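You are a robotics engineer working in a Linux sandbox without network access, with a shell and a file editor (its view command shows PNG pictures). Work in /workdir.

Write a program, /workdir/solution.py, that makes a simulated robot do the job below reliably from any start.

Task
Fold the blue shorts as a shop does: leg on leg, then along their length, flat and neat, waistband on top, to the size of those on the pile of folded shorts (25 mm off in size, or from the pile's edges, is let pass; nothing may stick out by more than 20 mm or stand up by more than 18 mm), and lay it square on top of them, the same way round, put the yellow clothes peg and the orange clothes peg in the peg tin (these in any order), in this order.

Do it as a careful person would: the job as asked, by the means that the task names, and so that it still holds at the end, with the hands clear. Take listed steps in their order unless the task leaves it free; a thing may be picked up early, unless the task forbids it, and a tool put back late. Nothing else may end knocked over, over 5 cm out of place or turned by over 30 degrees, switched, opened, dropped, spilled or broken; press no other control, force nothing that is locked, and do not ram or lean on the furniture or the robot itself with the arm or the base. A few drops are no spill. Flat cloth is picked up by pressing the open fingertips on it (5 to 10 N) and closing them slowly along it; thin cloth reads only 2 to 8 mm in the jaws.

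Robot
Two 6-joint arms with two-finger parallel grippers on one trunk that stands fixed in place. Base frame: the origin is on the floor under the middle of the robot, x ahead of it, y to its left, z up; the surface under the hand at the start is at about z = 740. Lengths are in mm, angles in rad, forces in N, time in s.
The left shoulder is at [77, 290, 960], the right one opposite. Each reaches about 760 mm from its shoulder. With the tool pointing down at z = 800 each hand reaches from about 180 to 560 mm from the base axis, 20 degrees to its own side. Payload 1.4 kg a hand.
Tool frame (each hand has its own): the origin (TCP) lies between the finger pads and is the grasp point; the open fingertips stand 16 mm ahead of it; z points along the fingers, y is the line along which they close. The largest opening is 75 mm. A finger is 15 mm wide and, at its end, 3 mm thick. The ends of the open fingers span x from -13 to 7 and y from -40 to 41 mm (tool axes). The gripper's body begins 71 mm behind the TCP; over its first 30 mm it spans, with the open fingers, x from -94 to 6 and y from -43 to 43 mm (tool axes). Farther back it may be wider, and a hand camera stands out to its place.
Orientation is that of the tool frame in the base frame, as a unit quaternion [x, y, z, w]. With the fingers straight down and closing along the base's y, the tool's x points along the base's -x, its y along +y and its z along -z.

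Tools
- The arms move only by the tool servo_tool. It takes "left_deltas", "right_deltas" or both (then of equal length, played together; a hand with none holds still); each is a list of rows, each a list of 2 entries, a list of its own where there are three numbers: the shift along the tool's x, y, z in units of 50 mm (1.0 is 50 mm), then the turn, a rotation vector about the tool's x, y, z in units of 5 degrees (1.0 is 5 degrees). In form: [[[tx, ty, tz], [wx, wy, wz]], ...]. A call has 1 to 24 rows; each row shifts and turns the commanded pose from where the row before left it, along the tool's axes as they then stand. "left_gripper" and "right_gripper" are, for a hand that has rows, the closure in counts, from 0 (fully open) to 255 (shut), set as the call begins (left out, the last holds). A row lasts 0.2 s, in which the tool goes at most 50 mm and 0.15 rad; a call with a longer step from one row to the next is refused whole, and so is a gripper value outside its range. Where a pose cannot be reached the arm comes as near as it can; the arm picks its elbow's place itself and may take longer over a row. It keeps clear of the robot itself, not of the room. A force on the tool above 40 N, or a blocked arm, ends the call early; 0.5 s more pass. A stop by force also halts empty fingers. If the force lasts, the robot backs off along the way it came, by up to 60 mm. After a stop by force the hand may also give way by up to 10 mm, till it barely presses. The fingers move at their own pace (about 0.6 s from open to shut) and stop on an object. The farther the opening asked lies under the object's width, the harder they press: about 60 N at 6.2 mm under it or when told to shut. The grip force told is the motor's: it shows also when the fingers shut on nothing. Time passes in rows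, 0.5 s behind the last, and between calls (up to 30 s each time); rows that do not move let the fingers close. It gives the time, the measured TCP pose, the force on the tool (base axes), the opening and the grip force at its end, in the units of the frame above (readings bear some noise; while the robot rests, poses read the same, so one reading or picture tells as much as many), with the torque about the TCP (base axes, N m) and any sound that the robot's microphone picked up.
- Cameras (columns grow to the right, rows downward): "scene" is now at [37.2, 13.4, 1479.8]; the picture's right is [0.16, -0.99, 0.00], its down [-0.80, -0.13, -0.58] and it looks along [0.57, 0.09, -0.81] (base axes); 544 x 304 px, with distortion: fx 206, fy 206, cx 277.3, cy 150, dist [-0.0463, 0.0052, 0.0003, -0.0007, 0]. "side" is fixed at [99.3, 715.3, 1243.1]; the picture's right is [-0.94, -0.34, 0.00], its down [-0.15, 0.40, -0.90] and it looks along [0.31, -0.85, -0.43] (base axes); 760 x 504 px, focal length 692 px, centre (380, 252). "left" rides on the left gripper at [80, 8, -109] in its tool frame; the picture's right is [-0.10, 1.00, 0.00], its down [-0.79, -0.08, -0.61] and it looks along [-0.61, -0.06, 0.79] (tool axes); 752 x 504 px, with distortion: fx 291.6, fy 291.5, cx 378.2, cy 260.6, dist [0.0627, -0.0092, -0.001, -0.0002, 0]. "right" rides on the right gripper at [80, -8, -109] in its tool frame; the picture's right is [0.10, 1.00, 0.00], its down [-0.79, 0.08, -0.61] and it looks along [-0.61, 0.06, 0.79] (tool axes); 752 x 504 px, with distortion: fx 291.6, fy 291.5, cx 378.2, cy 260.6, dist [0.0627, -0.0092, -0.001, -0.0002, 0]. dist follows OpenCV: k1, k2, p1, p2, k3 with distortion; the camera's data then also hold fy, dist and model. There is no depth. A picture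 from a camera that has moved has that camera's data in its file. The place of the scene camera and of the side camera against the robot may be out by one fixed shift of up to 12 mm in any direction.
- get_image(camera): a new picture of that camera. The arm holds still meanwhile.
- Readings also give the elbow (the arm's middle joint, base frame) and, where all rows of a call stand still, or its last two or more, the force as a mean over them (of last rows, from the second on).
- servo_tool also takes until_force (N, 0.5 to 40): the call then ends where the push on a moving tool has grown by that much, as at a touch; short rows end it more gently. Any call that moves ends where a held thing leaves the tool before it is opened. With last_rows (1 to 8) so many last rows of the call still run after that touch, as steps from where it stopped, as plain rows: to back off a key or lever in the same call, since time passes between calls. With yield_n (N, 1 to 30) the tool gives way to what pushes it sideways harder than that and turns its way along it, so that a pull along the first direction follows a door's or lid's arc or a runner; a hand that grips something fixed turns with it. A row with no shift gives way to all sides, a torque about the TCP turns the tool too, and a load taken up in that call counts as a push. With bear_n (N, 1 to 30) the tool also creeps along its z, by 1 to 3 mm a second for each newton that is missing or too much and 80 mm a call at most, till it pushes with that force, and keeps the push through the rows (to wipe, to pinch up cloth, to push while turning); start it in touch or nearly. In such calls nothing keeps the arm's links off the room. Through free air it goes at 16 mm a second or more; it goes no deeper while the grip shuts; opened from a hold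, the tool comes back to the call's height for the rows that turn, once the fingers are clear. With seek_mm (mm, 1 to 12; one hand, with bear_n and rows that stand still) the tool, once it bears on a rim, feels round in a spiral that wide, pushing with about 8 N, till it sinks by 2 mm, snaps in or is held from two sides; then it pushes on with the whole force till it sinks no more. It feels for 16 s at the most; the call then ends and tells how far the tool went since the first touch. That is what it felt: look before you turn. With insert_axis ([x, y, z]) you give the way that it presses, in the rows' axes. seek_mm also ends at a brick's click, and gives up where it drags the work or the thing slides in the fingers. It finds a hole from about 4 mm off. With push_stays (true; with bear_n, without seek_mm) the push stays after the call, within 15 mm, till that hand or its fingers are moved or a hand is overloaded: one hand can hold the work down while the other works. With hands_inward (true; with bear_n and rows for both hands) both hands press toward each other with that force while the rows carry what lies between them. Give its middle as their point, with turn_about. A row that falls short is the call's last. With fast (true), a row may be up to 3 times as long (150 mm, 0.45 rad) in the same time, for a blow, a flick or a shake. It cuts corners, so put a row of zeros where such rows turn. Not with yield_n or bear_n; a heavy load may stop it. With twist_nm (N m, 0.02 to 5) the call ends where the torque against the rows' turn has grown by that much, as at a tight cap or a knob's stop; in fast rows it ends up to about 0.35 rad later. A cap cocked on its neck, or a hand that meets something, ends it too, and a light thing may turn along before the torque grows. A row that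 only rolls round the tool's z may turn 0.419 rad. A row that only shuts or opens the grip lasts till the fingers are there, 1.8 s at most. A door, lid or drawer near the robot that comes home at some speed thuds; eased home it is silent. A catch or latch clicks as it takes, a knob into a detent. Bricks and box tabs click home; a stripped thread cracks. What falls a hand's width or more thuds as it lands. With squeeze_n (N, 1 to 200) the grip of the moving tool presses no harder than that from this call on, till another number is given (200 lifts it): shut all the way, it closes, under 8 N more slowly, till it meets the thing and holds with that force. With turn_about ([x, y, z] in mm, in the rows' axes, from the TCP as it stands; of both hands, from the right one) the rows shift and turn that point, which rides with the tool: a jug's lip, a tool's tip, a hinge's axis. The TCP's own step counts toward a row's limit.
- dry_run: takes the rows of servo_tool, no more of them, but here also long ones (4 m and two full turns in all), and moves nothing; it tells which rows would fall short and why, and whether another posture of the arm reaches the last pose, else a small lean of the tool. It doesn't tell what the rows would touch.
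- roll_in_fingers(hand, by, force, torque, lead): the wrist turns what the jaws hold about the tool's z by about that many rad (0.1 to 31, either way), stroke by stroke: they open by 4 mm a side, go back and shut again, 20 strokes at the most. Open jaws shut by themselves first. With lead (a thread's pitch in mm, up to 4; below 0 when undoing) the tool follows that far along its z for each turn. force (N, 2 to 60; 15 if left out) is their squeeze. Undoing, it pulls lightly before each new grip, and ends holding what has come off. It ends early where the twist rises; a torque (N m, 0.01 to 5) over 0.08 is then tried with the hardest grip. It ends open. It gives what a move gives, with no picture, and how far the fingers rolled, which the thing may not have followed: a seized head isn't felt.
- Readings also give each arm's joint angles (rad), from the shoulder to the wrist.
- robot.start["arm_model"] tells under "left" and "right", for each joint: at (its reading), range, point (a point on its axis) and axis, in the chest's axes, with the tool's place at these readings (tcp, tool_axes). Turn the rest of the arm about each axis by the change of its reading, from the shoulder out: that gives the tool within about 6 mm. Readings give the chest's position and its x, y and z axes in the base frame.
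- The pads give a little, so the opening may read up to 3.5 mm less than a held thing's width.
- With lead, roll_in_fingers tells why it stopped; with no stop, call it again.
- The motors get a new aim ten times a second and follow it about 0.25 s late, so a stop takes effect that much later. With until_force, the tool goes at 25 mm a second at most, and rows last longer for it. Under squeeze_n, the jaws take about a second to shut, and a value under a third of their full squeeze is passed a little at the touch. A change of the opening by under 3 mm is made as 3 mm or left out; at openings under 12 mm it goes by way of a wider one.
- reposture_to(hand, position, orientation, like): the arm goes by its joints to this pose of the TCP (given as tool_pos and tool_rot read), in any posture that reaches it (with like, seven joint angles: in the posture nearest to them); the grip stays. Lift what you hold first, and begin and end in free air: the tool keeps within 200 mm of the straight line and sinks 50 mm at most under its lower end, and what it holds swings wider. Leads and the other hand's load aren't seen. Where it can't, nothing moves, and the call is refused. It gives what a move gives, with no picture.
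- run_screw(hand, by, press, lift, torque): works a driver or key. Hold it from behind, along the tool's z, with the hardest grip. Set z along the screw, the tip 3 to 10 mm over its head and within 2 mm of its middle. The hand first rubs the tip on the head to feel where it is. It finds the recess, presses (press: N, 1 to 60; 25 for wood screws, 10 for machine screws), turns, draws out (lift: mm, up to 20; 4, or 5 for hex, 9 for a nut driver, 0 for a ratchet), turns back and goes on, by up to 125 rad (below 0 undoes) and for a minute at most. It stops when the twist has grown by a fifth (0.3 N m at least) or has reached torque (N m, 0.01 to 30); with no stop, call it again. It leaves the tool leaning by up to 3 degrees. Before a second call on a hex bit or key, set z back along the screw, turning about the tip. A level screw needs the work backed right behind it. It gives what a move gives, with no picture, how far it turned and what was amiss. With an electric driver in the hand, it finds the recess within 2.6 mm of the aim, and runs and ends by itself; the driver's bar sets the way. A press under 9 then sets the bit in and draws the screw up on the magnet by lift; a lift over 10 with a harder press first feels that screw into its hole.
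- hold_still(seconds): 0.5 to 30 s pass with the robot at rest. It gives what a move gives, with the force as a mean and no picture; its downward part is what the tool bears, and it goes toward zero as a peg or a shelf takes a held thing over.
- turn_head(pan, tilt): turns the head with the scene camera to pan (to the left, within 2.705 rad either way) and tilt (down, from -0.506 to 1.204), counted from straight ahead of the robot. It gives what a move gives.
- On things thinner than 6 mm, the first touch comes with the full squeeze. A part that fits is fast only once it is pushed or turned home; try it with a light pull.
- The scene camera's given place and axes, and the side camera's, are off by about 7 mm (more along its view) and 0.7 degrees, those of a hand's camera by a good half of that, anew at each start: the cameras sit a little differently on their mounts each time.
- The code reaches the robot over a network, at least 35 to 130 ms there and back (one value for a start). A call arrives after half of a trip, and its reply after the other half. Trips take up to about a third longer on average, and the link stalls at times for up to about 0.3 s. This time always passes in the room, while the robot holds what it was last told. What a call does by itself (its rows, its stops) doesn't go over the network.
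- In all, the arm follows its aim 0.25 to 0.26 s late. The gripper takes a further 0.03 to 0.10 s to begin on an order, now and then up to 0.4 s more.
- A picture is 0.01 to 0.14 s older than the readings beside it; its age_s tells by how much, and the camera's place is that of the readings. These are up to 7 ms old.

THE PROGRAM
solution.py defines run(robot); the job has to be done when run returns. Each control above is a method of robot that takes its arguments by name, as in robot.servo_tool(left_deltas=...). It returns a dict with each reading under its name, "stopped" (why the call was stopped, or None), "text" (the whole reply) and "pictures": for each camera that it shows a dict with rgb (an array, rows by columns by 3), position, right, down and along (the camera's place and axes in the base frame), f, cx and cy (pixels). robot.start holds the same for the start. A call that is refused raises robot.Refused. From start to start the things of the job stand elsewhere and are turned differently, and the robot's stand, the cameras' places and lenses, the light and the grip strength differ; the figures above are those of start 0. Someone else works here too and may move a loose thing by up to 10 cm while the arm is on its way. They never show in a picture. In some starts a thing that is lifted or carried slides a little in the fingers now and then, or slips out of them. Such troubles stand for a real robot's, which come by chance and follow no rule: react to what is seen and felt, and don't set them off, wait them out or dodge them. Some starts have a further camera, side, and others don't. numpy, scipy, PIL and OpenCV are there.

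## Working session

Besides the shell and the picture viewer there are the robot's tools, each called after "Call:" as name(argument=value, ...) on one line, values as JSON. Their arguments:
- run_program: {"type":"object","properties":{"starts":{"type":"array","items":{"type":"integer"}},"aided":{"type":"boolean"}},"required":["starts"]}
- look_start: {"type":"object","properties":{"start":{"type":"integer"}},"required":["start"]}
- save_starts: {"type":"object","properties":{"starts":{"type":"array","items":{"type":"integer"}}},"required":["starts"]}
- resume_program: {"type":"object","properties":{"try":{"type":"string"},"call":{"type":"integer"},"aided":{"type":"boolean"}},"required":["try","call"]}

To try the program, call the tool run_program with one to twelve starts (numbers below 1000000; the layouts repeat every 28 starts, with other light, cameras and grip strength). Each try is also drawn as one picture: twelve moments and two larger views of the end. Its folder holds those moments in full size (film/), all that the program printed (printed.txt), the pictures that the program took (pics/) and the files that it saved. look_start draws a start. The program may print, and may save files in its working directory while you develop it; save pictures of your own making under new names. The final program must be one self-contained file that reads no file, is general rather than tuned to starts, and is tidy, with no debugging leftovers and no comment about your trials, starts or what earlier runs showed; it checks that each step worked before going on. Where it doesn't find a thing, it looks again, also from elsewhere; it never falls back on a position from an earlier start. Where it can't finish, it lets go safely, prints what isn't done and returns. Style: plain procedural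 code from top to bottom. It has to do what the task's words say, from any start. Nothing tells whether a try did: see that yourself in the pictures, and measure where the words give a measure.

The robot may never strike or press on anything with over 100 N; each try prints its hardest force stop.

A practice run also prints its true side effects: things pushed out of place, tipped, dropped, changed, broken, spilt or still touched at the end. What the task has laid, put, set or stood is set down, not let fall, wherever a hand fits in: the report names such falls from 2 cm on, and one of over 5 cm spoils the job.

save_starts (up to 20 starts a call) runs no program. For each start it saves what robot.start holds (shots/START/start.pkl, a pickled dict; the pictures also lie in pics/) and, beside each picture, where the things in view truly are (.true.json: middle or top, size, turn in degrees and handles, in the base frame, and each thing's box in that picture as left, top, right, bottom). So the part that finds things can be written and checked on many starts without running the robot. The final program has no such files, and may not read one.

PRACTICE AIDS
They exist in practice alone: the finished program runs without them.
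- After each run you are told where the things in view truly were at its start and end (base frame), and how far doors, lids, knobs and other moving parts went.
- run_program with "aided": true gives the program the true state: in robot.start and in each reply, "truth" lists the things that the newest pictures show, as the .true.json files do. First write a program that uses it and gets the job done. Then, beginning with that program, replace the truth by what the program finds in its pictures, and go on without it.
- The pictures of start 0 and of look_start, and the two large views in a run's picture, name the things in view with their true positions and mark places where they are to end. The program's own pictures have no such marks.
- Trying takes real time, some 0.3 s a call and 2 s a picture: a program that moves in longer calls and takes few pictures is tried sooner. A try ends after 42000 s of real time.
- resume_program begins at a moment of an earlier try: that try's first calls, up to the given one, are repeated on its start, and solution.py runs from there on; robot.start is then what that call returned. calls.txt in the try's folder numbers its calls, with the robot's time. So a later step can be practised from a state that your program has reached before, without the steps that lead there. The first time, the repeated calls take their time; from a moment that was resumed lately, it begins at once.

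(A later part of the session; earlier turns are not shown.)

```bash
cd /workdir; sed -n 1,420p dev/sol.py
```

```text
"""Fold the blue shorts, lay them on the pile, then put both clothes pegs in the tin.

Lengths are in mm and angles in degrees. A hand's pose is (fingertip point, rotation matrix).
A flat thing's frame is (x, y, heading); within it u runs away from the robot and v to the left.
"""
import re

import cv2
import numpy as np
from scipy.optimize import least_squares
from scipy.spatial.transform import Rotation, Slerp

LEFT, RIGHT = HANDS = ('left', 'right')
TIP = np.array([0, 0, 14.0])
ARM_BASE = {LEFT: np.array([60, 300, 960.0]), RIGHT: np.array([60, -300, 960.0])}
JOINT_LOW = np.array([-1.536, 0.035, -1.536, 0.035, -2.059])
JOINT_HIGH = np.array([2.059, 3.054, 1.536, 3.107, 2.059])
HEAD_VIEWS = ((0.3, 1.05), (-0.25, 1.1), (0.6, 0.95))
TABLE_AREA = (120, 1000, -700, 800)

TABLE_Z, CLOTH_Z, HALVED_Z, PILE_EDGE_Z, PILE_Z, RIM_Z, PLATFORM_Z = 740, 744, 748, 766, 772, 790, 860
TIN_RADIUS, PEG_LENGTH = 52, 76
# Outlines: the shorts from the middle of the hem line, the pile from its near left corner.
LEG = [(187, 0), (172, 14), (150, 20), (0, 36), (0, 316), (170, 299), (190, 286), (260, 275),
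       (300, 264), (340, 248), (380, 230), (435, 200), (484, 195), (477, 0)]
FLAT_SHORTS = LEG + [(u, -v) for u, v in LEG[-2:0:-1]]
LEG_ON_LEG = [(u, -v) for u, v in LEG]
PILE = [(1, -5), (120, 0), (273, 2), (269, -60), (272, -188), (235, -192), (201, -212), (199, -280),
        (178, -303), (60, -294), (25, -286), (-1, -272)]
# The cross fold: its distance from the hem at the centre crease, and a slant that allows for that thick crease.
FOLD_U, FOLD_SLANT = 200, 1
FLAP_LENGTH = 250  # from the fingertips to the waistband's edge, once laid out
# Swings that lay the hanging shorts out: (u from the farthest hold, height over the pile), 0.2 s apart.
LOW_SWING = ((-120, 313), (-60, 313), (0, 313), (0, 248), (0, 188), (-15, 153), (-35, 128))
LONG_SWING = ((-56, 361), (-129, 337), (-258, 356), (-165, 352), (-53, 359), (-5, 238), (-11, 104), (-45, 72))

state = {}


class Failed(Exception):
    """A step could not be done."""


# ---------------------------------------------------------------- geometry

def turn(axis, angle):
    return Rotation.from_euler(axis, angle, degrees=True).as_matrix()


def downward(heading, tilt=0):
    """Fingers down, leaning by tilt toward heading; the camera is on the opposite side."""
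    return turn('z', heading) @ turn('y', 180 - tilt)


def point(frame, u, v, z):
    return np.array([frame[0], frame[1], z]) + turn('z', frame[2]) @ [u, v, 0]


def within(frame, points):
    """The (u, v) of base-frame points."""
    return (np.asarray(points)[..., :2] - frame[:2]) @ turn('z', frame[2])[:2, :2]


def reachable(hand, pose, stretch=495):
    """Whether the arm takes this pose, off its joint limits and with the wrist within stretch."""
    tip, rot = pose
    wrist = tip - 180.3 * rot[:, 2] - 44.1 * rot[:, 0] - ARM_BASE[hand]
    out = np.array([*wrist[:2], 0]) / np.hypot(*wrist[:2])
    pitch = (np.arctan2(rot[:, 2] @ out, rot[2, 2]) + np.pi / 2) % (2 * np.pi) - np.pi / 2
    r, z = wrist @ out - 20 - 74 * np.sin(pitch), wrist[2] - 74 * np.cos(pitch)
    if not 20 < np.hypot(r, z) <= stretch:
        return False
    upper, lower = 264, 252.2
    bend = np.arccos((r * r + z * z - upper ** 2 - lower ** 2) / (2 * upper * lower))
    shoulder = np.arctan2(r, z) - np.arctan2(lower * np.sin(bend), upper + lower * np.cos(bend))
    elbow = bend + np.arctan2(60, 245)
    swivel = np.arccos(np.clip(np.cross(out, rot[:, 2])[2], -1, 1))
    across = np.cos(pitch) * out - [0, 0, np.sin(pitch)]
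    roll = np.arctan2(rot[:, 0] @ np.cross(rot[:, 2], across), rot[:, 0] @ across)
    joints = np.array([shoulder, elbow, pitch - shoulder - elbow, swivel, roll])
    return bool(((joints > JOINT_LOW + 0.05) & (joints < JOINT_HIGH - 0.05)).all())


def leaning(hand, tip, heading):
    """The most upright rotation with this heading in which the hand reaches the point."""
    out = np.degrees(np.arctan2(*(tip - ARM_BASE[hand])[1::-1]))
    for lean in range(0, 65, 5):
        rot = turn('z', out) @ turn('y', -lean) @ turn('z', -out) @ downward(heading)
        if reachable(hand, (tip, rot), 490):
            break
    return rot


# ---------------------------------------------------------------- moving

def read(hand):
    """The hand's pose as its motors tell it."""
    rot = Rotation.from_quat(state['reading'][hand + '_tool_rot']).as_matrix()
    return np.array(state['reading'][hand + '_tool_pos']) + rot @ TIP, rot


def as_true(hand, pose):
    offset, skew = state['hand error'][hand]
    return pose[0] + offset, pose[1] @ skew


def as_read(hand, pose):
    offset, skew = state['hand error'][hand]
    return pose[0] - offset, pose[1] @ skew.T


def fingertips(hand):
    return as_true(hand, read(hand))[0]


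def opening(hand):
    return state['reading'][hand + '_grip_width']


def apart(a, b):
    """Distance and angle (rad) between two poses."""
    shift = max(np.linalg.norm(b[0] - a[0]), np.linalg.norm(b[0] - a[0] - (b[1] - a[1]) @ TIP))
    return shift, Rotation.from_matrix(a[1].T @ b[1]).magnitude()


def rows_along(start, poses):
    rows = []
    for (p, r), (q, s) in zip([start] + poses, poses):
        shift = r.T @ (q - s @ TIP - p + r @ TIP)
        spin = Rotation.from_matrix(r.T @ s).as_rotvec(degrees=True)
        rows.append([(shift / 50).tolist(), (spin / 5).tolist()])
    return rows


def row_poses(paths, step):
    """Each hand's aims on the way through its poses, at most step mm apart."""
    step_angle = min(0.44, step * 0.003) if step > 50 else 0.145
    poses = {hand: [state['aim'][hand]] for hand in paths}
    for goals in zip(*paths.values()):
        goals = [as_read(hand, goal) for hand, goal in zip(paths, goals)]
        gaps = [apart(poses[hand][-1], goal) for hand, goal in zip(paths, goals)]
        count = int(max(max(d / step, a / step_angle) for d, a in gaps)) + 1
        for hand, (q, s) in zip(paths, goals):
            p, r = poses[hand][-1]
            rotations = Slerp([0, count], Rotation.from_matrix([r, s]))
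            poses[hand] += [(p + (q - p) * k / count, rotations(k).as_matrix()) for k in range(1, count + 1)]
    return {hand: poses[hand][1:] for hand in paths}


def deltas(poses):
    return {hand + '_deltas': rows_along(state['aim'][hand], poses[hand][:24]) for hand in poses}


def follow(paths, step=30, grip=None, **options):
    """Lead each hand through its poses. False if the robot stopped or fell short, which ends a call."""
    poses = row_poses(paths, step)
    if step > 50:
        options['fast'] = True
    if grip is not None:
        options.update({hand + '_gripper': int(round(255 * (1 - min(grip, 75) / 75))) for hand in paths})
    while all(poses.values()):
        reply = state['reading'] = state['robot'].servo_tool(**deltas(poses), **options)
        short = re.findall(r'(\w+) hand out of reach.*?row (\d+).*?short by ([\d.]+) mm and ([\d.]+)', reply['text'])
        rows = min([24] + [int(row) for _, row, _, _ in short])
        far_off = [hand for hand, _, mm, rad in short if float(mm) > 15 or float(rad) > 0.06]
        for hand in paths:
            state['aim'][hand] = read(hand) if reply['stopped'] or hand in far_off else poses[hand][:rows][-1]
            poses[hand] = poses[hand][rows:]
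        if reply['stopped'] or short:
            print('Move cut short:', reply['stopped'] or 'out of reach')
            return False
    return True


def go(goals, step=30, **options):
    return follow({hand: [pose] for hand, pose in goals.items()}, step, **options)


def shift(hands, by, step=20, **options):
    aims = {hand: as_true(hand, state['aim'][hand]) for hand in hands}
    return go({hand: (p + by, r) for hand, (p, r) in aims.items()}, step, **options)


def set_fingers(hands, width, **options):
    shift(hands, 0, grip=width, **options)


def settle(hand, goal, tries=1):
    """The soft arm rests off its aim: move the aim until the fingertips are at the goal."""
    for _ in range(tries):
        error = goal - fingertips(hand)
        if np.linalg.norm(error) > 2.5:
            shift([hand], np.clip(error, -25, 25), 8)


def come_down_to(hand, goal):
    """Reach the goal from above, so that the joints' friction does not bend the further way down."""
    for attempt in range(4):
        error = goal - fingertips(hand)
        if attempt and np.linalg.norm(error[:2]) < 3:
            return
        tip, rot = as_true(hand, state['aim'][hand])
        follow({hand: [(tip + error + [0, 0, 35], rot), (tip + error, rot)]}, 12)


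def stand_aside(hands=HANDS):
    """Take the hands out of the scene camera's view of the table."""
    aside = {LEFT: (np.array([300, 480, 950.0]), downward(45)),
             RIGHT: (np.array([220, -520, 1000.0]), downward(20, 10))}
    state['hand error'].update({hand: (np.zeros(3), np.eye(3)) for hand in hands})
    follow({hand: [aside[hand]] * 3 for hand in hands}, 100)
    for hand in hands:
        if np.any(np.array(apart(aside[hand], read(hand))) > (25, 0.1)):
            tip, rot = aside[hand]
            state['reading'] = state['robot'].reposture_to(hand=hand, position=(tip - rot @ TIP).tolist(),
                                                           orientation=Rotation.from_matrix(rot).as_quat().tolist())
            state['aim'][hand] = aside[hand]


def press(poses, width, depth):
    """Set the open fingertips on the cloth and aim depth below it, which presses with about 10 N."""
    follow({hand: [(p + [0, 0, 40], r), (p + [0, 0, 10], r)] for hand, (p, r) in poses.items()}, grip=width)
    go({hand: (p + (p - fingertips(hand)) * [1, 1, 0] - [0, 0, depth], r) for hand, (p, r) in poses.items()}, 15)


def pinch(hands):
    """Close slowly along the cloth, then hold it firmly."""
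    set_fingers(hands, 0, squeeze_n=5)
    set_fingers(hands, 0, squeeze_n=200)


# ---------------------------------------------------------------- pictures

def corrected(picture, camera):
    """The picture with its camera's place corrected and its colours balanced on the robot's own grey."""
    axes = np.array([picture['right'], picture['down'], picture['along']])
    error = state['camera error'][camera]
    position = picture['position'] + (error if camera == 'scene' else error @ axes)
    rgb = picture['rgb'].astype(np.float32) + 1
    picture = dict(picture, rgb=rgb, position=position, axes=axes)
    grey = top_view(picture, PLATFORM_Z, (70, 150, -200, 200), 4.0)[0] if camera == 'scene' else rgb[400:480, 300:450]
    warmth, yellowness = tints(grey)
    rgb *= np.exp([-np.nanmedian(warmth), 0, np.nanmedian(yellowness) + 0.03])
    table = coloured(rgb, 'table') > 0
    rgb *= 100 / (np.median(rgb[..., 1][table]) if table.mean() > 0.03 else 105)
    return picture


def look(camera):
    return corrected(state['robot'].get_image(camera=camera)['pictures'][camera], camera)


def pixel(picture, points):
    x, y, depth = np.moveaxis((points - picture['position']) @ picture['axes'].T, -1, 0)
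    x, y = x / np.maximum(depth, 1), y / np.maximum(depth, 1)
    k1, k2, p1, p2, k3 = picture.get('dist', np.zeros(5))
    r2 = x * x + y * y
    gain = 1 + k1 * r2 + k2 * r2 ** 2 + k3 * r2 ** 3
    column = picture['f'] * (x * gain + 2 * p1 * x * y + p2 * (r2 + 2 * x * x)) + picture['cx']
    row = picture.get('fy', picture['f']) * (y * gain + 2 * p2 * x * y + p1 * (r2 + 2 * y * y)) + picture['cy']
    return np.where(((r2 < 3.2) & (depth > 1))[..., None], np.stack([column, row], -1), -9)


def top_view(picture, z, area, step, frame=(0, 0, 0)):
    """The colours (NaN where unseen) and the (u, v) of a grid on the level plane at z."""
    u, v = np.meshgrid(np.arange(area[0], area[1], step), np.arange(area[2], area[3], step), indexing='ij')
    points = np.dstack([u, v, 0 * u]) @ turn('z', frame[2]).T + [frame[0], frame[1], z]
    pixels = pixel(picture, points).astype(np.float32)
    return cv2.remap(picture['rgb'], pixels, None, cv2.INTER_LINEAR, borderValue=[np.nan] * 3), np.dstack([u, v])


def around(place, radius):
    return place[0] - radius, place[0] + radius, place[1] - radius, place[1] + radius


def tints(rgb):
    return np.log(rgb[..., 0] / rgb[..., 1]), np.log(rgb[..., 1] / rgb[..., 2])


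def coloured(rgb, colour):
    """Which pixels have the colour."""
    warmth, yellowness = tints(rgb)
    tests = {'blue': (warmth < -0.09) & (warmth + yellowness < -0.2),
             'red': (warmth > 0.32) & (yellowness < 0.2),
             'yellow': (warmth < 0.33) & (yellowness > 0.4),
             'orange': (warmth > 0.4) & (yellowness > 0.2),
             'tin': (abs(warmth - 0.04) < 0.06) & (abs(yellowness - 0.17) < 0.11) & (rgb[..., 1] > 60),
             'robot': (abs(warmth + 0.02) < 0.08) & (abs(yellowness + 0.03) < 0.09) & (rgb[..., 1] < 110),
             'table': (abs(warmth - 0.18) < 0.07) & (abs(yellowness - 0.13) < 0.1)}
    return (tests[colour] & (rgb.max(-1) > 20)).astype(np.uint8)


def patches(mask):
    """The mask's outer contours as (row, column) arrays, the largest first."""
    contours = cv2.findContours(mask, cv2.RETR_EXTERNAL, cv2.CHAIN_APPROX_NONE)[0]
    return [c[:, 0, ::-1] for c in sorted(contours, key=cv2.contourArea, reverse=True)]


# ---------------------------------------------------------------- finding things

def cloth_edge(picture, colour, z, area=TABLE_AREA, step=2.0):
    """Points round the largest patch of the colour, and which of them are its real edge."""
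    rgb, xy = top_view(picture, z, area, step)
    found = patches(cv2.morphologyEx(coloured(rgb, colour), cv2.MORPH_OPEN, np.ones((3, 3))))
    if not found:
        return np.zeros((0, 2)), np.zeros(0, bool)
    hidden = cv2.morphologyEx(coloured(rgb, 'robot') | np.isnan(rgb[..., 0]), cv2.MORPH_OPEN, np.ones((5, 5)))
    cells = tuple(found[0][::2].T)
    return xy[cells], cv2.dilate(hidden, np.ones((7, 7)))[cells] == 0


def off_outline(points, outline):
    corners = np.array(outline, float)
    sides = np.roll(corners, -1, 0) - corners
    offsets = points[:, None] - corners
    along = np.clip((offsets * sides).sum(-1) / (sides * sides).sum(-1), 0, 1)
    return np.linalg.norm(offsets - along[..., None] * sides, axis=-1).min(1)


def find_cloth(picture, colour, z, outline, free_scale=False):
    """Frame, scale and edge points of the cloth with this outline, or None."""
    edge, real = cloth_edge(picture, colour, z)
    if real.sum() < 120:
        return None

    def gaps(q):
        return off_outline(within(q, edge[real]) / (q[3] / 500 if free_scale else 1), outline)

    q = np.array([*(edge.min(0) + edge.max(0) - np.min(outline, 0) - np.max(outline, 0)) / 2, 0, 500])
    for tolerance in (20, 4):
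        q = least_squares(gaps, q, loss='cauchy', f_scale=tolerance, x_scale=[1, 1, 0.2, 1], max_nfev=40).x
    return (q[:3], q[3] / 500, edge) if (gaps(q) < 15).mean() > 0.6 and abs(q[3] - 500) < 40 else None


def find_flat_shorts(picture):
    return find_cloth(picture, 'blue', CLOTH_Z, FLAT_SHORTS, free_scale=True)


def find_halved_shorts(picture):
    return find_cloth(picture, 'blue', HALVED_Z, LEG_ON_LEG)


def find_pile(picture):
    return find_cloth(picture, 'red', PILE_EDGE_Z, PILE)


def find_peg(picture, colour, area=TABLE_AREA, step=2.0):
    """Frame of the bright, slim patch of the colour that is most like a peg, or None."""
    rgb, xy = top_view(picture, TABLE_Z + 9, area, step)
    mask = cv2.morphologyEx(coloured(rgb, colour), cv2.MORPH_CLOSE, np.ones((int(8 / step) | 1,) * 2))
    best, least = None, 2.5
    for patch in patches(mask)[:12]:
        points = xy[tuple(patch.T)].astype(np.float32)
        hull = cv2.convexHull(points)
        if cv2.contourArea(hull) < 500:
            continue
        moments = cv2.moments(hull)
        heading = np.degrees(np.arctan2(2 * moments['mu11'], moments['mu20'] - moments['mu02'])) / 2
        local = within(np.array([0, 0, heading]), points)
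        length, width = np.ptp(local, axis=0)
        middle = (local.min(0) + local.max(0)) / 2
        frame = np.array([*point((0, 0, heading), *middle, 0)[:2], heading])
        u, v = np.moveaxis(abs(within(frame, xy)), -1, 0)
        inside = (u < length / 2) & (v < width / 2)
        ring = (u < length / 2 + 14) & (v < width / 2 + 14) & ~inside
        bright = np.nanpercentile(rgb[inside][:, 0], 85)
        cost = (abs(length - 78) / 20 + max(width - 30, 0) / 6 + max(170 - bright, 0) / 25
                + 2 * (1 - coloured(rgb[ring], 'table').mean()))
        if cost < least:
            best, least = frame, cost
    return best


def find_tin(picture, area=TABLE_AREA, step=2.0):
    """Middle of the tin, from its silhouette on the plane of its rim, or None."""
    rgb, xy = top_view(picture, RIM_Z, area, step)
    tin, pegs = coloured(rgb, 'tin'), coloured(rgb, 'yellow') | coloured(rgb, 'orange')
    reach = np.ones((int(44 / step) | 1,) * 2)
    # A peg inside hides part of the tin and tints what is near it.
    tin |= cv2.morphologyEx(tin, cv2.MORPH_CLOSE, reach) & cv2.dilate(pegs, reach)
    evidence = np.where(tin, 1, -coloured(rgb, 'table').astype(np.float32))
    eye = picture['position']
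    shrink = (eye[2] - RIM_Z) / (eye[2] - TABLE_Z)
    angles = np.linspace(0, 2 * np.pi, 48)
    rim = TIN_RADIUS * np.stack([np.cos(angles), np.sin(angles)], -1)
    place, half = xy.mean((0, 1)), int(85 / step)
    for _ in range(3):
        foot = (0.94 * rim + place - eye[:2]) * shrink + eye[:2] - place
        body = np.zeros((2 * half + 1,) * 2, np.uint8)
        cv2.fillConvexPoly(body, cv2.convexHull(np.int32(np.round(np.vstack([rim, foot])[:, ::-1] / step + half))), 1)
        ring = cv2.dilate(body, cv2.getStructuringElement(cv2.MORPH_ELLIPSE, (int(28 / step) | 1,) * 2)) - body
        scores = [cv2.filter2D(evidence, -1, k / np.float32(k.sum()), borderType=cv2.BORDER_CONSTANT)
                  for k in (body, ring)]
        score = np.minimum(scores[0], 0.5 + scores[0] / 2) - 0.6 * scores[1]
        best = np.unravel_index(score.argmax(), score.shape)
        place = xy[best]
    return place if scores[0][best] > 0.35 and scores[1][best] < -0.15 else None


def search(find, name):
    """Look for a thing with the scene camera, from other head poses if need be."""
    for view in (HEAD_VIEWS[0],) + HEAD_VIEWS:
        if view != state['head']:
            state['robot'].turn_head(pan=view[0], tilt=view[1])
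            state['head'] = view
        found = find(look('scene'))
        if found is not None:
            return found
        stand_aside()
    raise Failed('cannot find ' + name)


# ---------------------------------------------------------------- calibrating

def align_hand_camera(hand):
    """With blue cloth behind the open fingers, put the camera where it sees their tips in place."""
    picture = look(hand)
    tip, rot = read(hand)
    misses = []
    for side in (-1, 1):
```

```bash
cd /workdir; sed -n 420,960p dev/sol.py
```

```text
    for side in (-1, 1):
        expected = pixel(picture, tip + rot @ [4.3, side * (opening(hand) / 2 + 2), 2])
        column, row = np.round(expected).astype(int) - 25
        rows, columns = np.nonzero(coloured(picture['rgb'][row:row + 60, column:column + 51], 'blue') == 0)
        if len(rows) and rows.min() > 0:
            misses.append([column + columns[rows < rows.min() + 3].mean(), row + rows.min()] - expected)
    if len(misses) == 2 and np.linalg.norm(misses[0] - misses[1]) < 10:
        depth = (tip - picture['position']) @ picture['axes'][2]
        state['camera error'][hand][:2] -= np.mean(misses, 0) * depth / picture['f']


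def edge_view(hand, colour, z):
    """The hand's pose, its camera's place, and weighted rays from there to the edge of the cloth."""
    picture = look(hand)
    tip, rot = read(hand)
    edge, real = cloth_edge(picture, colour, z, around(tip, 400), 1.5)
    points = np.column_stack([edge, np.full(len(edge), z)])
    rays = points - picture['position']
    lengths = np.linalg.norm(rays, axis=1)
    weights = 250 * abs(rays[:, 2]) / lengths ** 2
    usable = real & (weights > 0.15)
    if colour == 'red':
        # The thick pile shows its true outline only from above, and only ahead of the fingers.
        usable &= (abs(rays[:, 2]) > 0.56 * lengths) & (pixel(picture, points)[:, 1] < pixel(picture, tip)[1] - 25)
    return tip, rot, picture['position'], rays[usable], weights[usable]


def locate_hand(hand, views, z, outline, frame, doubt):
    """Learn how the hand truly stands from its views of a known outline. Doubt is its likely offset."""
    count = sum(len(view[-1]) for view in views)
    if count < 40:
        return False

    def gaps(q):
        parts = []
        for tip, rot, eye, rays, weights in views:
            skew = rot @ Rotation.from_rotvec(q[3:], degrees=True).as_matrix() @ rot.T
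            eye, rays = tip + q[:3] + skew @ (eye - tip), rays @ skew.T
            parts.append(off_outline(within(frame, eye + rays * (z - eye[2]) / rays[:, 2:]), outline) * weights)
        return np.concatenate(parts)

    def misfit(q, tolerance):
        robust = tolerance * np.sqrt(np.log1p((gaps(q) / tolerance) ** 2))
        return np.concatenate([robust * np.sqrt(30 * len(views) / count), q / [*doubt, 2.2, 2.2, 2.2]])

    q = np.zeros(6)
    for tolerance in (20, 6, 2):
        q = least_squares(misfit, q, args=(tolerance,), x_scale=[4, 4, 4, 1, 1, 1], max_nfev=40).x
    if (gaps(q) < 4).mean() < 0.6 or np.linalg.norm(q[:3]) > 55 or np.linalg.norm(q[3:]) > 10:
        return False
    state['hand error'][hand] = q[:3], Rotation.from_rotvec(q[3:], degrees=True).as_matrix()
    return True


def locate_from(stations, width, colour, z, outline, frame, doubt):
    """Take the hands through these poses and locate them there, else from higher up and farther back."""
    views = {hand: [] for hand in stations[0]}
    for poses in stations:
        go(poses, 100, grip=width)
        lost = list(poses)
        for _ in range(3):
            set_fingers(lost, width)
            for hand in tuple(lost):
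                seen = views[hand] + [edge_view(hand, colour, z)]
                if locate_hand(hand, seen, z, outline, frame, doubt):
                    views[hand] = seen
                    lost.remove(hand)
            if not lost:
                break
            shift(lost, np.array([-25, 0, 30]), 45)
    return all(views.values())


# ---------------------------------------------------------------- leg on leg

def hem_in_view(frame):
    rgb, _ = top_view(look('scene'), TABLE_Z, (-16, -6, -280, 280), 2.0, frame)
    return coloured(rgb, 'table').mean() > 0.5


def slide_shorts_out(frame):
    """Press on the shorts with both hands and slide them away from the robot's platform."""
    slide = np.array([max(243 - frame[0], 30), 0, 0])
    spots = {LEFT: point(frame, 400, 165, CLOTH_Z), RIGHT: point(frame, 400, -165, CLOTH_Z)}
    poses = {hand: (spot, leaning(hand, spot + slide, 0)) for hand, spot in spots.items()}
    go({hand: (p + [-40, 0, 150], r) for hand, (p, r) in poses.items()}, 100)
    press(poses, 75, 18)
    shift(HANDS, slide, 15)
    shift(HANDS, np.array([-20, 0, 110]), 45)
    stand_aside()


def survey_flat_shorts():
    """Their frame, once they lie clear of the platform. Their size tells the scene camera's height."""
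    scale = search(find_flat_shorts, 'the flat blue shorts')[1]
    height = state['robot'].start['pictures']['scene']['position'][2] - CLOTH_Z
    state['camera error']['scene'][2] += height * (1 / scale - 1)
    for slides_left in (2, 1, 0):
        frame = search(find_flat_shorts, 'the flat blue shorts')[0]
        if hem_in_view(frame) or not slides_left:
            return frame
        slide_shorts_out(frame)


def pinch_hem(frame, rot):
    """Gather the left leg's hem near its corner. One finger starts off the edge, so that both plies come along."""
    for u, least in ((18, 2.9), (18, 2.9), (24, 2.9), (14, 0.7), (28, 0.7)):
        press({LEFT: (point(frame, u, 280, CLOTH_Z), rot)}, 54, 19)
        pinch([LEFT])
        if opening(LEFT) > least:
            return
        set_fingers([LEFT], 54)
        shift([LEFT], np.array([0, 0, 55]), 45)
    raise Failed('cannot pinch the hem')


def across_rotation(frame, u, z, roll, stretch):
    """The least tilt, and its rotation, in which the left hand reaches the far leg's outer edge."""
    for tilt in (0, 10, 15, 20, 25, 30, 35):
        rot = downward(frame[2] - 90, tilt)
        if reachable(LEFT, as_read(LEFT, (point(frame, u, -296, z), rot @ turn('x', roll))), stretch):
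            break
    return tilt, rot


def smooth_hem(frame):
    """The pinched corner stays standing. Spread the fingers behind it: the lower holds, the other strokes."""
    rot = across_rotation(frame, 100, 790, 7, 498)[1]
    for u in (100, 68):
        press({LEFT: (point(frame, u, -290, HALVED_Z), rot @ turn('x', 7))}, 18, 18)
        start = fingertips(LEFT)
        for width, back in ((37, 17), (56, 25), (75, 34)):
            shift([LEFT], (start + turn('z', frame[2]) @ [-back, 4, 0] - fingertips(LEFT)) * [1, 1, 0], grip=width)
        go({LEFT: (as_true(LEFT, state['aim'][LEFT])[0], rot @ turn('x', -4))})
        shift([LEFT], np.array([0, 0, 65]))


def locate_at_hem(frame, tilt):
    """The left hand's errors where it will let go and where it will pinch, or None."""
    go({LEFT: (point(frame, 70, 170, 820), downward(frame[2]))}, 100, grip=40)
    set_fingers([LEFT], 40)
    align_hand_camera(LEFT)
    errors = []
    for v, rot in ((-295, downward(frame[2] - 90, tilt)), (285, downward(frame[2] + 90, tilt))):
        go({LEFT: (point(frame, 50, 0, 850), downward(frame[2]))}, 100)
        pose = point(frame, 35, v, 805), rot
        if not locate_from([{LEFT: pose}], 40, 'blue', CLOTH_Z, FLAT_SHORTS, frame, (12, 12, 8)):
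            go({LEFT: (point(frame, 50, 0, 950), downward(frame[2]))}, 100)
            return None
        errors.append(state['hand error'][LEFT])
    return errors


def fold_leg_on_leg():
    for _ in range(3):
        frame = survey_flat_shorts()
        heading, tilt = frame[2], across_rotation(frame, 85, 790, 0, 492)[0]
        errors = locate_at_hem(frame, tilt)
        if errors:
            break
        stand_aside()
    else:
        raise Failed('the hand camera does not see the hem where it should be')
    state['camera error']['scene'][:2] -= (errors[0][0] + errors[1][0])[:2] / 2

    # A low arc that bulges forward keeps the leg taut, so that it lands without pleats.
    pinch_hem(frame, downward(heading + 90, tilt))
    end = point(frame, 50, -within(frame, fingertips(LEFT))[1] - 2, CLOTH_Z + 38)
    state['hand error'][LEFT] = errors[0]
    start = as_true(LEFT, state['aim'][LEFT])[0]
    arc = []
    for s in np.linspace(0, 1, 25)[1:]:
        tip = start + (end - start) * s + turn('z', heading) @ [80 * np.sin(np.pi * s) ** 0.8, 0, 0]
        tip[2] = CLOTH_Z + np.interp(s, [0, 0.04, 0.1, 0.17, 0.25, 0.42, 0.93, 1], [0, 36, 59, 69, 69, 56, 54, 44])
        arc.append((tip, downward(heading + 90 - 180 * min(1, 2 * s) ** 0.8, tilt * abs(2 * s - 1))))
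    follow({LEFT: arc}, 149)
    settle(LEFT, end, 2)
    shift([LEFT], np.array([0, 0, CLOTH_Z + 12 - fingertips(LEFT)[2]]), 12)
    set_fingers([LEFT], 30)
    shift([LEFT], np.array([0, 0, 65]))
    smooth_hem(frame)
    go({LEFT: (np.array([330, 200, 950.0]), downward(-40, 10))}, 100)
    stand_aside()


# ---------------------------------------------------------------- along the length, onto the pile

def holding(frame, u, z, pitch, right_tilt):
    """Both hands' poses on a line across the frame, the fingers pitched forward by pitch.

    The right hand is tilted only as far as its reach needs, to keep its camera over the cloth.
    The left turns with the pitch to point along its arm, which lets it reach farthest.
    """
    forward = turn('y', -pitch)
    rots = {LEFT: turn('z', -np.interp(pitch, [60, 90], [0, 12])) @ forward @ downward(-90, 33),
            RIGHT: forward @ downward(85, right_tilt)}
    return {hand: (point(frame, u, state['grips'][hand], z), turn('z', frame[2]) @ rots[hand]) for hand in HANDS}


def sagged(waypoints):
    return {hand: [(w[hand][0] + state['sag'][hand], w[hand][1]) for w in waypoints] for hand in HANDS}


def carry(waypoints, step):
    return follow(sagged(waypoints), step)


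def over_pile(pile, u, z, pitch, right_tilt=-8, stretch=506):
    """Holding poses within reach: the left hand may pitch more and the right less, else u is cut short."""
    def reaches(hand, pose):
        return reachable(hand, as_read(hand, (pose[0] + state['sag'][hand], pose[1])), stretch)

    for u in np.arange(u, u - 300, -4):
        lefts = [holding(pile, u, z, p, right_tilt)[LEFT] for p in np.arange(pitch, 91, 5)]
        left = next((pose for pose in lefts if reaches(LEFT, pose)), None)
        if left:
            rights = [holding(pile, u, z, p, right_tilt)[RIGHT] for p in np.arange(pitch, 25, -5)]
            return {LEFT: left, RIGHT: next((pose for pose in rights if reaches(RIGHT, pose)), rights[0])}
    raise Failed('the pile is out of reach')


def allow_for_sag(poses, axes):
    """Add what the hands miss the poses by to their later aims, sideways alike for both."""
    misses = np.array([poses[hand][0] - fingertips(hand) for hand in HANDS])
    misses[:, 1] = misses[:, 1].mean()
    for hand, miss in zip(HANDS, misses):
        state['sag'][hand] = np.clip(state['sag'][hand] + miss * axes, -40, 40)


def pinch_across(fold, tilt, hands):
    """Gather both legs in each of the hands. The opening tells one leg from two; with one, try farther in."""
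    for attempts_left in (3, 2, 1, 0):
        spots = holding(fold, 0, HALVED_Z - 2, 0, tilt)
        press({hand: spots[hand] for hand in hands}, 75, 22)
        for hand in hands:
            missing = 9 - state['reading'][hand + '_wrist_force'][2]
            if missing > 1:
                shift([hand], np.array([0, 0, -min(3 * missing, 14)]))
        pinch(hands)
        hands = [hand for hand in hands if opening(hand) < 5.5]
        if not hands or not attempts_left:
            break
        set_fingers(hands, 75)
        for hand in hands:
            state['grips'][hand] += {LEFT: -10, RIGHT: 14}[hand]
    if min(map(opening, HANDS)) < 1:
        raise Failed('cannot pinch the shorts across')


def lift_halved_shorts(pile):
    """Lift them by their cross fold, so that waist and hem hang down side by side."""
    frame, _, edge = search(find_halved_shorts, 'the shorts lying leg on leg')
    outline = cv2.approxPolyDP(edge.astype(np.float32), 2, True)[:, 0]
    local = within(frame, edge)
    crease = np.median(local[(abs(local[:, 0] - 225) < 25) & (local[:, 1] > -100), 1])
    fold = np.array([*point(frame, FOLD_U, crease, 0)[:2], frame[2] + FOLD_SLANT])
    state['grips'] = {LEFT: -25, RIGHT: -242}
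    state['sag'] = {hand: np.zeros(3) for hand in HANDS}

    # Locate the empty hands over the pile, in the posture in which they will lay the shorts down.
    stations = [over_pile(pile, 20, z, 50, 0) for z in (890, 830)]
    if not locate_from(stations, 10, 'red', PILE_EDGE_Z, PILE, pile, (6, 6, 12)):
        print('The hand cameras did not both match the pile.')
    errors_at_pile = dict(state['hand error'])
    go(stations[0], 100)

    state['hand error'].update({hand: (np.zeros(3), np.eye(3)) for hand in HANDS})
    tilt = next((t for t in (15, 20, 25, 30) if reachable(RIGHT, holding(fold, 0, 835, 0, t)[RIGHT])), 35)
    if not locate_from([holding(fold, 0, 835, 0, tilt)], 75, 'blue', HALVED_Z, outline, np.zeros(3), (2.5, 8, 5)):
        print('The hand cameras did not both match the shorts.')
    weak = HANDS
    for attempts_left in (2, 1, 0):
        pinch_across(fold, tilt, weak)
        # Pinching draws the hands together. Aiming them a little too far apart keeps the fold taut.
        middle = within(fold, (fingertips(LEFT) + fingertips(RIGHT)) / 2)[1]
        half = (state['grips'][LEFT] - state['grips'][RIGHT]) / 2 + 3
        state['grips'] = {LEFT: middle + half, RIGHT: middle - half}
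        carry([holding(fold, 0, 800, 0, tilt), holding(fold, 0, 880, 12, tilt - 2)], 40)
        weak = [hand for hand in HANDS if opening(hand) < 4.3]
        if not weak or not attempts_left:
            break
        carry([holding(fold, 0, 760, 0, tilt)], 30)
        set_fingers(weak, 75)
    carry([holding(fold, 0, 950, 25, tilt - 5), holding(fold - [0, 110, 0], 0, 1090, 45, tilt - 15)], 40)
    state['hand error'].update(errors_at_pile)


def lay_out(pile):
    """Swing the hanging ends out over the pile's far edge, then draw the fold back to its near edge."""
    reach = within(pile, over_pile(pile, 220, 962, 85)[LEFT][0])[0]
    far, swing = (reach, LOW_SWING) if reach > 215 else (min(reach, 150), LONG_SWING)

    def swung(u, height, stretch=506):
        return over_pile(pile, far + u, PILE_Z + height, np.interp(height, [70, 200, 300], [70, 85, 90]), 2, stretch)

    ready = swung(*swing[0])
    carry([ready] * 4, 40)
    allow_for_sag(ready, [0, 1, 1])
    carry([ready] * 5, 40)
    for stretch in range(506, 470, -6):
        path = [swung(u, height, stretch) for u, height in swing[1:]]
        if 'every row is in reach' in state['robot'].dry_run(**deltas(row_poses(sagged(path), 149)))['text']:
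            break
    carry(path, 149)
    near = over_pile(pile, 28, PILE_Z + 30, 50)
    carry([over_pile(pile, min(far - 50, 85), PILE_Z + 60, 55), near], 20)
    allow_for_sag(near, [1, 1, 1])


def blue_over_pile(pile):
    """Where the scene camera sees blue at the packet's height, and that grid's u and v."""
    rgb, uv = top_view(look('scene'), PILE_Z + 16, (-80, 420, -420, 120), 2.0, pile)
    return cv2.morphologyEx(coloured(rgb, 'blue'), cv2.MORPH_OPEN, np.ones((3, 3))) > 0, uv[:, 0, 0], uv[0, :, 1]


def measure_waistband(blue, u, v):
    """The u of its edge (median and least; the hidden lower ply adds 10 mm) and the v of its left end."""
    band = (u > 220) & (u < 245)
    left = np.median(np.where(blue, v, -420).max(1)[band])
    edge = np.where(blue, u[:, None] + 10, -80).max(0)[abs(v - np.clip(left, -60, 60) + 95) < 70]
    return np.median(edge), edge.min(), left


def fold_onto_pile():
    pile = search(find_pile, 'the pile of folded shorts')[0]
    lift_halved_shorts(pile)
    for least, leeway in ((263, 45), (252, np.inf), (-np.inf, np.inf)):
        seen = find_pile(look('scene'))
        if seen is not None and np.linalg.norm(seen[0][:2] - pile[:2]) > 15:
            pile = seen[0]
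        if min(map(opening, HANDS)) < 1:
            raise Failed('the shorts slipped out of the fingers')
        lay_out(pile)
        waist, shortest, left = measure_waistband(*blue_over_pile(pile))
        print(f'Laid out: waistband at {waist:.0f} (least {shortest:.0f}), left edge at {left:.0f}.')
        if min(waist, shortest + 10) > least and abs(left) < leeway:
            break
        state['sag'] = {hand: sag * [0, 1, 0] for hand, sag in state['sag'].items()}
        carry([over_pile(pile, 40, 900, 70), over_pile(pile, 40, 1080, 85)], 35)

    # Share any odd length between the pile's near and far edge. Drawing one hand back farther than the
    # other turns the waistband's left end onto the pile's edge.
    extra = waist - within(pile, (fingertips(LEFT) + fingertips(RIGHT)) / 2)[0] - FLAP_LENGTH
    middle, twist = 14 - np.clip(0.7 * extra, -10, 14), np.clip(0.4 * (left + 2), -15, 15)
    ends = {LEFT: middle + twist, RIGHT: middle - twist}
    down = {hand: over_pile(pile, min(u, 32), PILE_Z + 11, 48, 5)[hand] for hand, u in ends.items()}
    carry([down], 12)
    for _ in range(2):
        allow_for_sag(down, [1, 1, 0.3])
        carry([down], 12)
    set_fingers(HANDS, 22)
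    shift(HANDS, turn('z', pile[2]) @ [-45, 0, 55], 15)
    shift(HANDS, np.array([-30, 0, 90]), 45)
    stand_aside()
    waist, shortest, left = measure_waistband(*blue_over_pile(pile))
    print(f'On the pile: waistband at {waist:.0f} (least {shortest:.0f}), left edge at {left:.0f}.')
    return abs(waist - PILE[2][0]) < 25 and waist - shortest < 25 and abs(left) < 25


# ---------------------------------------------------------------- the pegs

def peg_pose(peg, z):
    """Fingers across the peg, leaning back near the platform and forward near the pile."""
    heading = (peg[2] + 90) % 180 - 90
    if peg[0] < 235:
        heading = np.clip(heading, -35, 35)
    options = [(point((*peg[:2], h), -15, 0, z), downward(h, tilt))
               for tilt in (12 if peg[0] > 320 else -6, 25) for h in (heading, heading - np.copysign(180, heading))]
    return next(((tip, rot) for tip, rot in options if reachable(RIGHT, (np.array([*tip[:2], 800]), rot))), options[0])


def holds_peg():
    """Only a peg keeps the fingers at this opening."""
    return 10 < opening(RIGHT) < 30


def peg_view(peg, z):
    """As for the grip, but far enough ahead for the hand camera to see past the platform."""
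    tip, rot = peg_pose(peg, z)
    return np.maximum(tip, [255, -np.inf, 0]), rot


def peg_ahead(picture, colour):
    """From the fingertips to the middle of the peg between them, judged by the end that the camera sees."""
    tip, rot = read(RIGHT)
    heading = np.degrees(np.arctan2(-rot[1, 0], -rot[0, 0]))
    rgb, uv = top_view(picture, tip[2] + 15, (-80, 20, -20, 20), 1.0, (*tip[:2], heading))
    along = uv[coloured(rgb, colour) > 0][:, 0]
    ahead = np.clip(np.percentile(along, 1) + PEG_LENGTH / 2, -35, 30) if len(along) > 100 else 4
    return ahead, turn('z', heading)[:, 0]


def pick_up_peg(colour, peg):
    """Gives the height of the fingertips at the grip, or None if the peg is not in the hand."""
    go({RIGHT: peg_view(peg, 880)}, 100, grip=45)
    for _ in range(4):
        go({RIGHT: peg_view(peg, 820)}, 100)
        seen = find_peg(look(RIGHT), colour, around(peg, 170), 1.0)
        if seen is None:
            return None
        peg, moved = seen, np.linalg.norm(seen[:2] - peg[:2])
        if moved < 35:
            break
    go({RIGHT: peg_view(peg, 780)})
    seen = find_peg(look(RIGHT), colour, around(peg, 100), 1.0)
    if seen is not None and np.linalg.norm(seen[:2] - peg[:2]) > 20:
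        return None
    goal = peg_pose(peg if seen is None else seen, 772)[0]
    for attempts_left in (2, 1, 0):
        settle(RIGHT, goal, 3)
        shift([RIGHT], np.array([0, 0, -36]), 8)
        ahead, direction = peg_ahead(look(RIGHT), colour)
        if ahead > -10 or not attempts_left:
            break
        goal += ahead * direction
        shift([RIGHT], np.array([0, 0, 36]))
    set_fingers([RIGHT], 0, squeeze_n=25)
    z = fingertips(RIGHT)[2]
    tip, rot = state['aim'][RIGHT]
    return z if holds_peg() and go({RIGHT: (np.array([*tip[:2], z + 42]), rot)}, 20) and holds_peg() else None


def lies_in_tin(picture, colour, tin):
    rgb, xy = top_view(picture, TABLE_Z + 14, around(tin, 50), 1.0)
    return coloured(rgb, colour)[np.linalg.norm(xy - tin, axis=-1) < 42].sum() > 250


def lower_peg(z):
    """Lower the fingertips slowly to z. Gives by how much they miss the way straight down."""
    start = fingertips(RIGHT)
    shift([RIGHT], np.array([0, 0, z - start[2]]), 3)
    return fingertips(RIGHT) - [*start[:2], z]


def release_peg():
    """The fingers shut again on the way up, to catch on nothing."""
    set_fingers([RIGHT], 33)
    shift([RIGHT], np.array([0, 0, 35]), 8)
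    shift([RIGHT], np.array([0, 0, 55]), 15, grip=7)


def set_peg_in_tin(colour, tin, z, side):
    """Carry the peg low, lift it over the rim and let go just above the tin's floor."""
    rot = downward(0, 8 if tin[0] > 320 else -6)
    here, held = state['aim'][RIGHT]
    way = np.array([*(tin - here[:2]), 0])
    rise = here + way * max(0, 1 - 125 / np.linalg.norm(way))
    if not follow({RIGHT: [(rise, held), (np.array([*rise[:2], z + 80]), held), (np.array([*tin, z + 80]), rot)]}, 45):
        return False
    for _ in range(4):
        picture = look(RIGHT)
        seen = find_tin(picture, around(tin, 170), 1.0)
        if seen is None or not holds_peg():
            return False
        if np.linalg.norm(seen - tin) < 25:
            break
        tin = seen
        go({RIGHT: (np.array([*tin, z + 80]), rot)})
    goal = np.array([seen[0] - peg_ahead(picture, colour)[0] - 11, seen[1] + side, z + 66])
    for attempts_left in (2, 1, 0):
        come_down_to(RIGHT, goal)
        over = state['aim'][RIGHT]
        miss = lower_peg(z + 15)
        if miss[2] < 14 or not attempts_left:
            break
        # An end of the peg has caught on the rim, which swings the soft wrist toward that end.
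        go({RIGHT: over}, 15)
        goal[:2] -= np.clip(miss[0], -8, 8), (goal[1] - seen[1]) / 2
    release_peg()
    return not holds_peg() and lies_in_tin(look(RIGHT), colour, seen)


def put_peg_away(colour, side):
    for _ in range(5):
        tin = search(find_tin, 'the peg tin')
        if lies_in_tin(look('scene'), colour, tin):
            return True
        peg = search(lambda picture: find_peg(picture, colour), f'the {colour} peg')
        z = pick_up_peg(colour, peg)
        above = state['aim'][RIGHT]
        done = z is not None and set_peg_in_tin(colour, tin, z, side)
        if holds_peg():
            go({RIGHT: (above[0] + [0, 0, 40], above[1])})
            lower_peg((z or TABLE_Z) + 5)
            release_peg()
        shift([RIGHT], np.array([0, 0, max(890 - fingertips(RIGHT)[2], 0)]), 45)
        stand_aside([RIGHT])
        if done or lies_in_tin(look('scene'), colour, tin):
            return True
    return False


def pegs_in_order():
    """The peg nearer to the tin goes first, so that neither is carried over the other."""
    picture = look('scene')
    tin, yellow, orange = find_tin(picture), find_peg(picture, 'yellow'), find_peg(picture, 'orange')
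    if any(thing is None for thing in (tin, yellow, orange)):
        return 'yellow', 'orange'
    nearer = np.linalg.norm(yellow[:2] - tin) < np.linalg.norm(orange[:2] - tin)
    return ('yellow', 'orange') if nearer else ('orange', 'yellow')


# ---------------------------------------------------------------- the job

def let_go():
    """Lower whatever is still held, open the fingers and take the hands away."""
    busy = [hand for hand in HANDS if 1 < opening(hand) < 25]
    if busy:
        shift(busy, np.array([0, 0, min(0, 755 - min(fingertips(hand)[2] for hand in busy))]), until_force=18)
    set_fingers(HANDS, 35)
    shift(HANDS, np.array([0, 0, 90]))
    stand_aside()


def fold_shorts():
    fold_leg_on_leg()
    return fold_onto_pile()


def carry_out(name, step, *arguments):
    try:
        print('Done:' if step(*arguments) else 'Not done:', name)
    except (Failed, state['robot'].Refused) as reason:
        print(f'Not done: {name} ({reason})')
        let_go()


def run(robot):
    state.update({'robot': robot, 'reading': robot.start, 'head': None,
                  'camera error': {camera: np.zeros(3) for camera in ('scene', *HANDS)},
                  'hand error': {hand: (np.zeros(3), np.eye(3)) for hand in HANDS}})
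    state['aim'] = {hand: read(hand) for hand in HANDS}
    stand_aside()
    carry_out('the blue shorts folded square on the pile', fold_shorts)
    for colour, side in zip(pegs_in_order(), (-10, 13)):
        carry_out(f'the {colour} peg in the tin', put_peg_away, colour, side)
```

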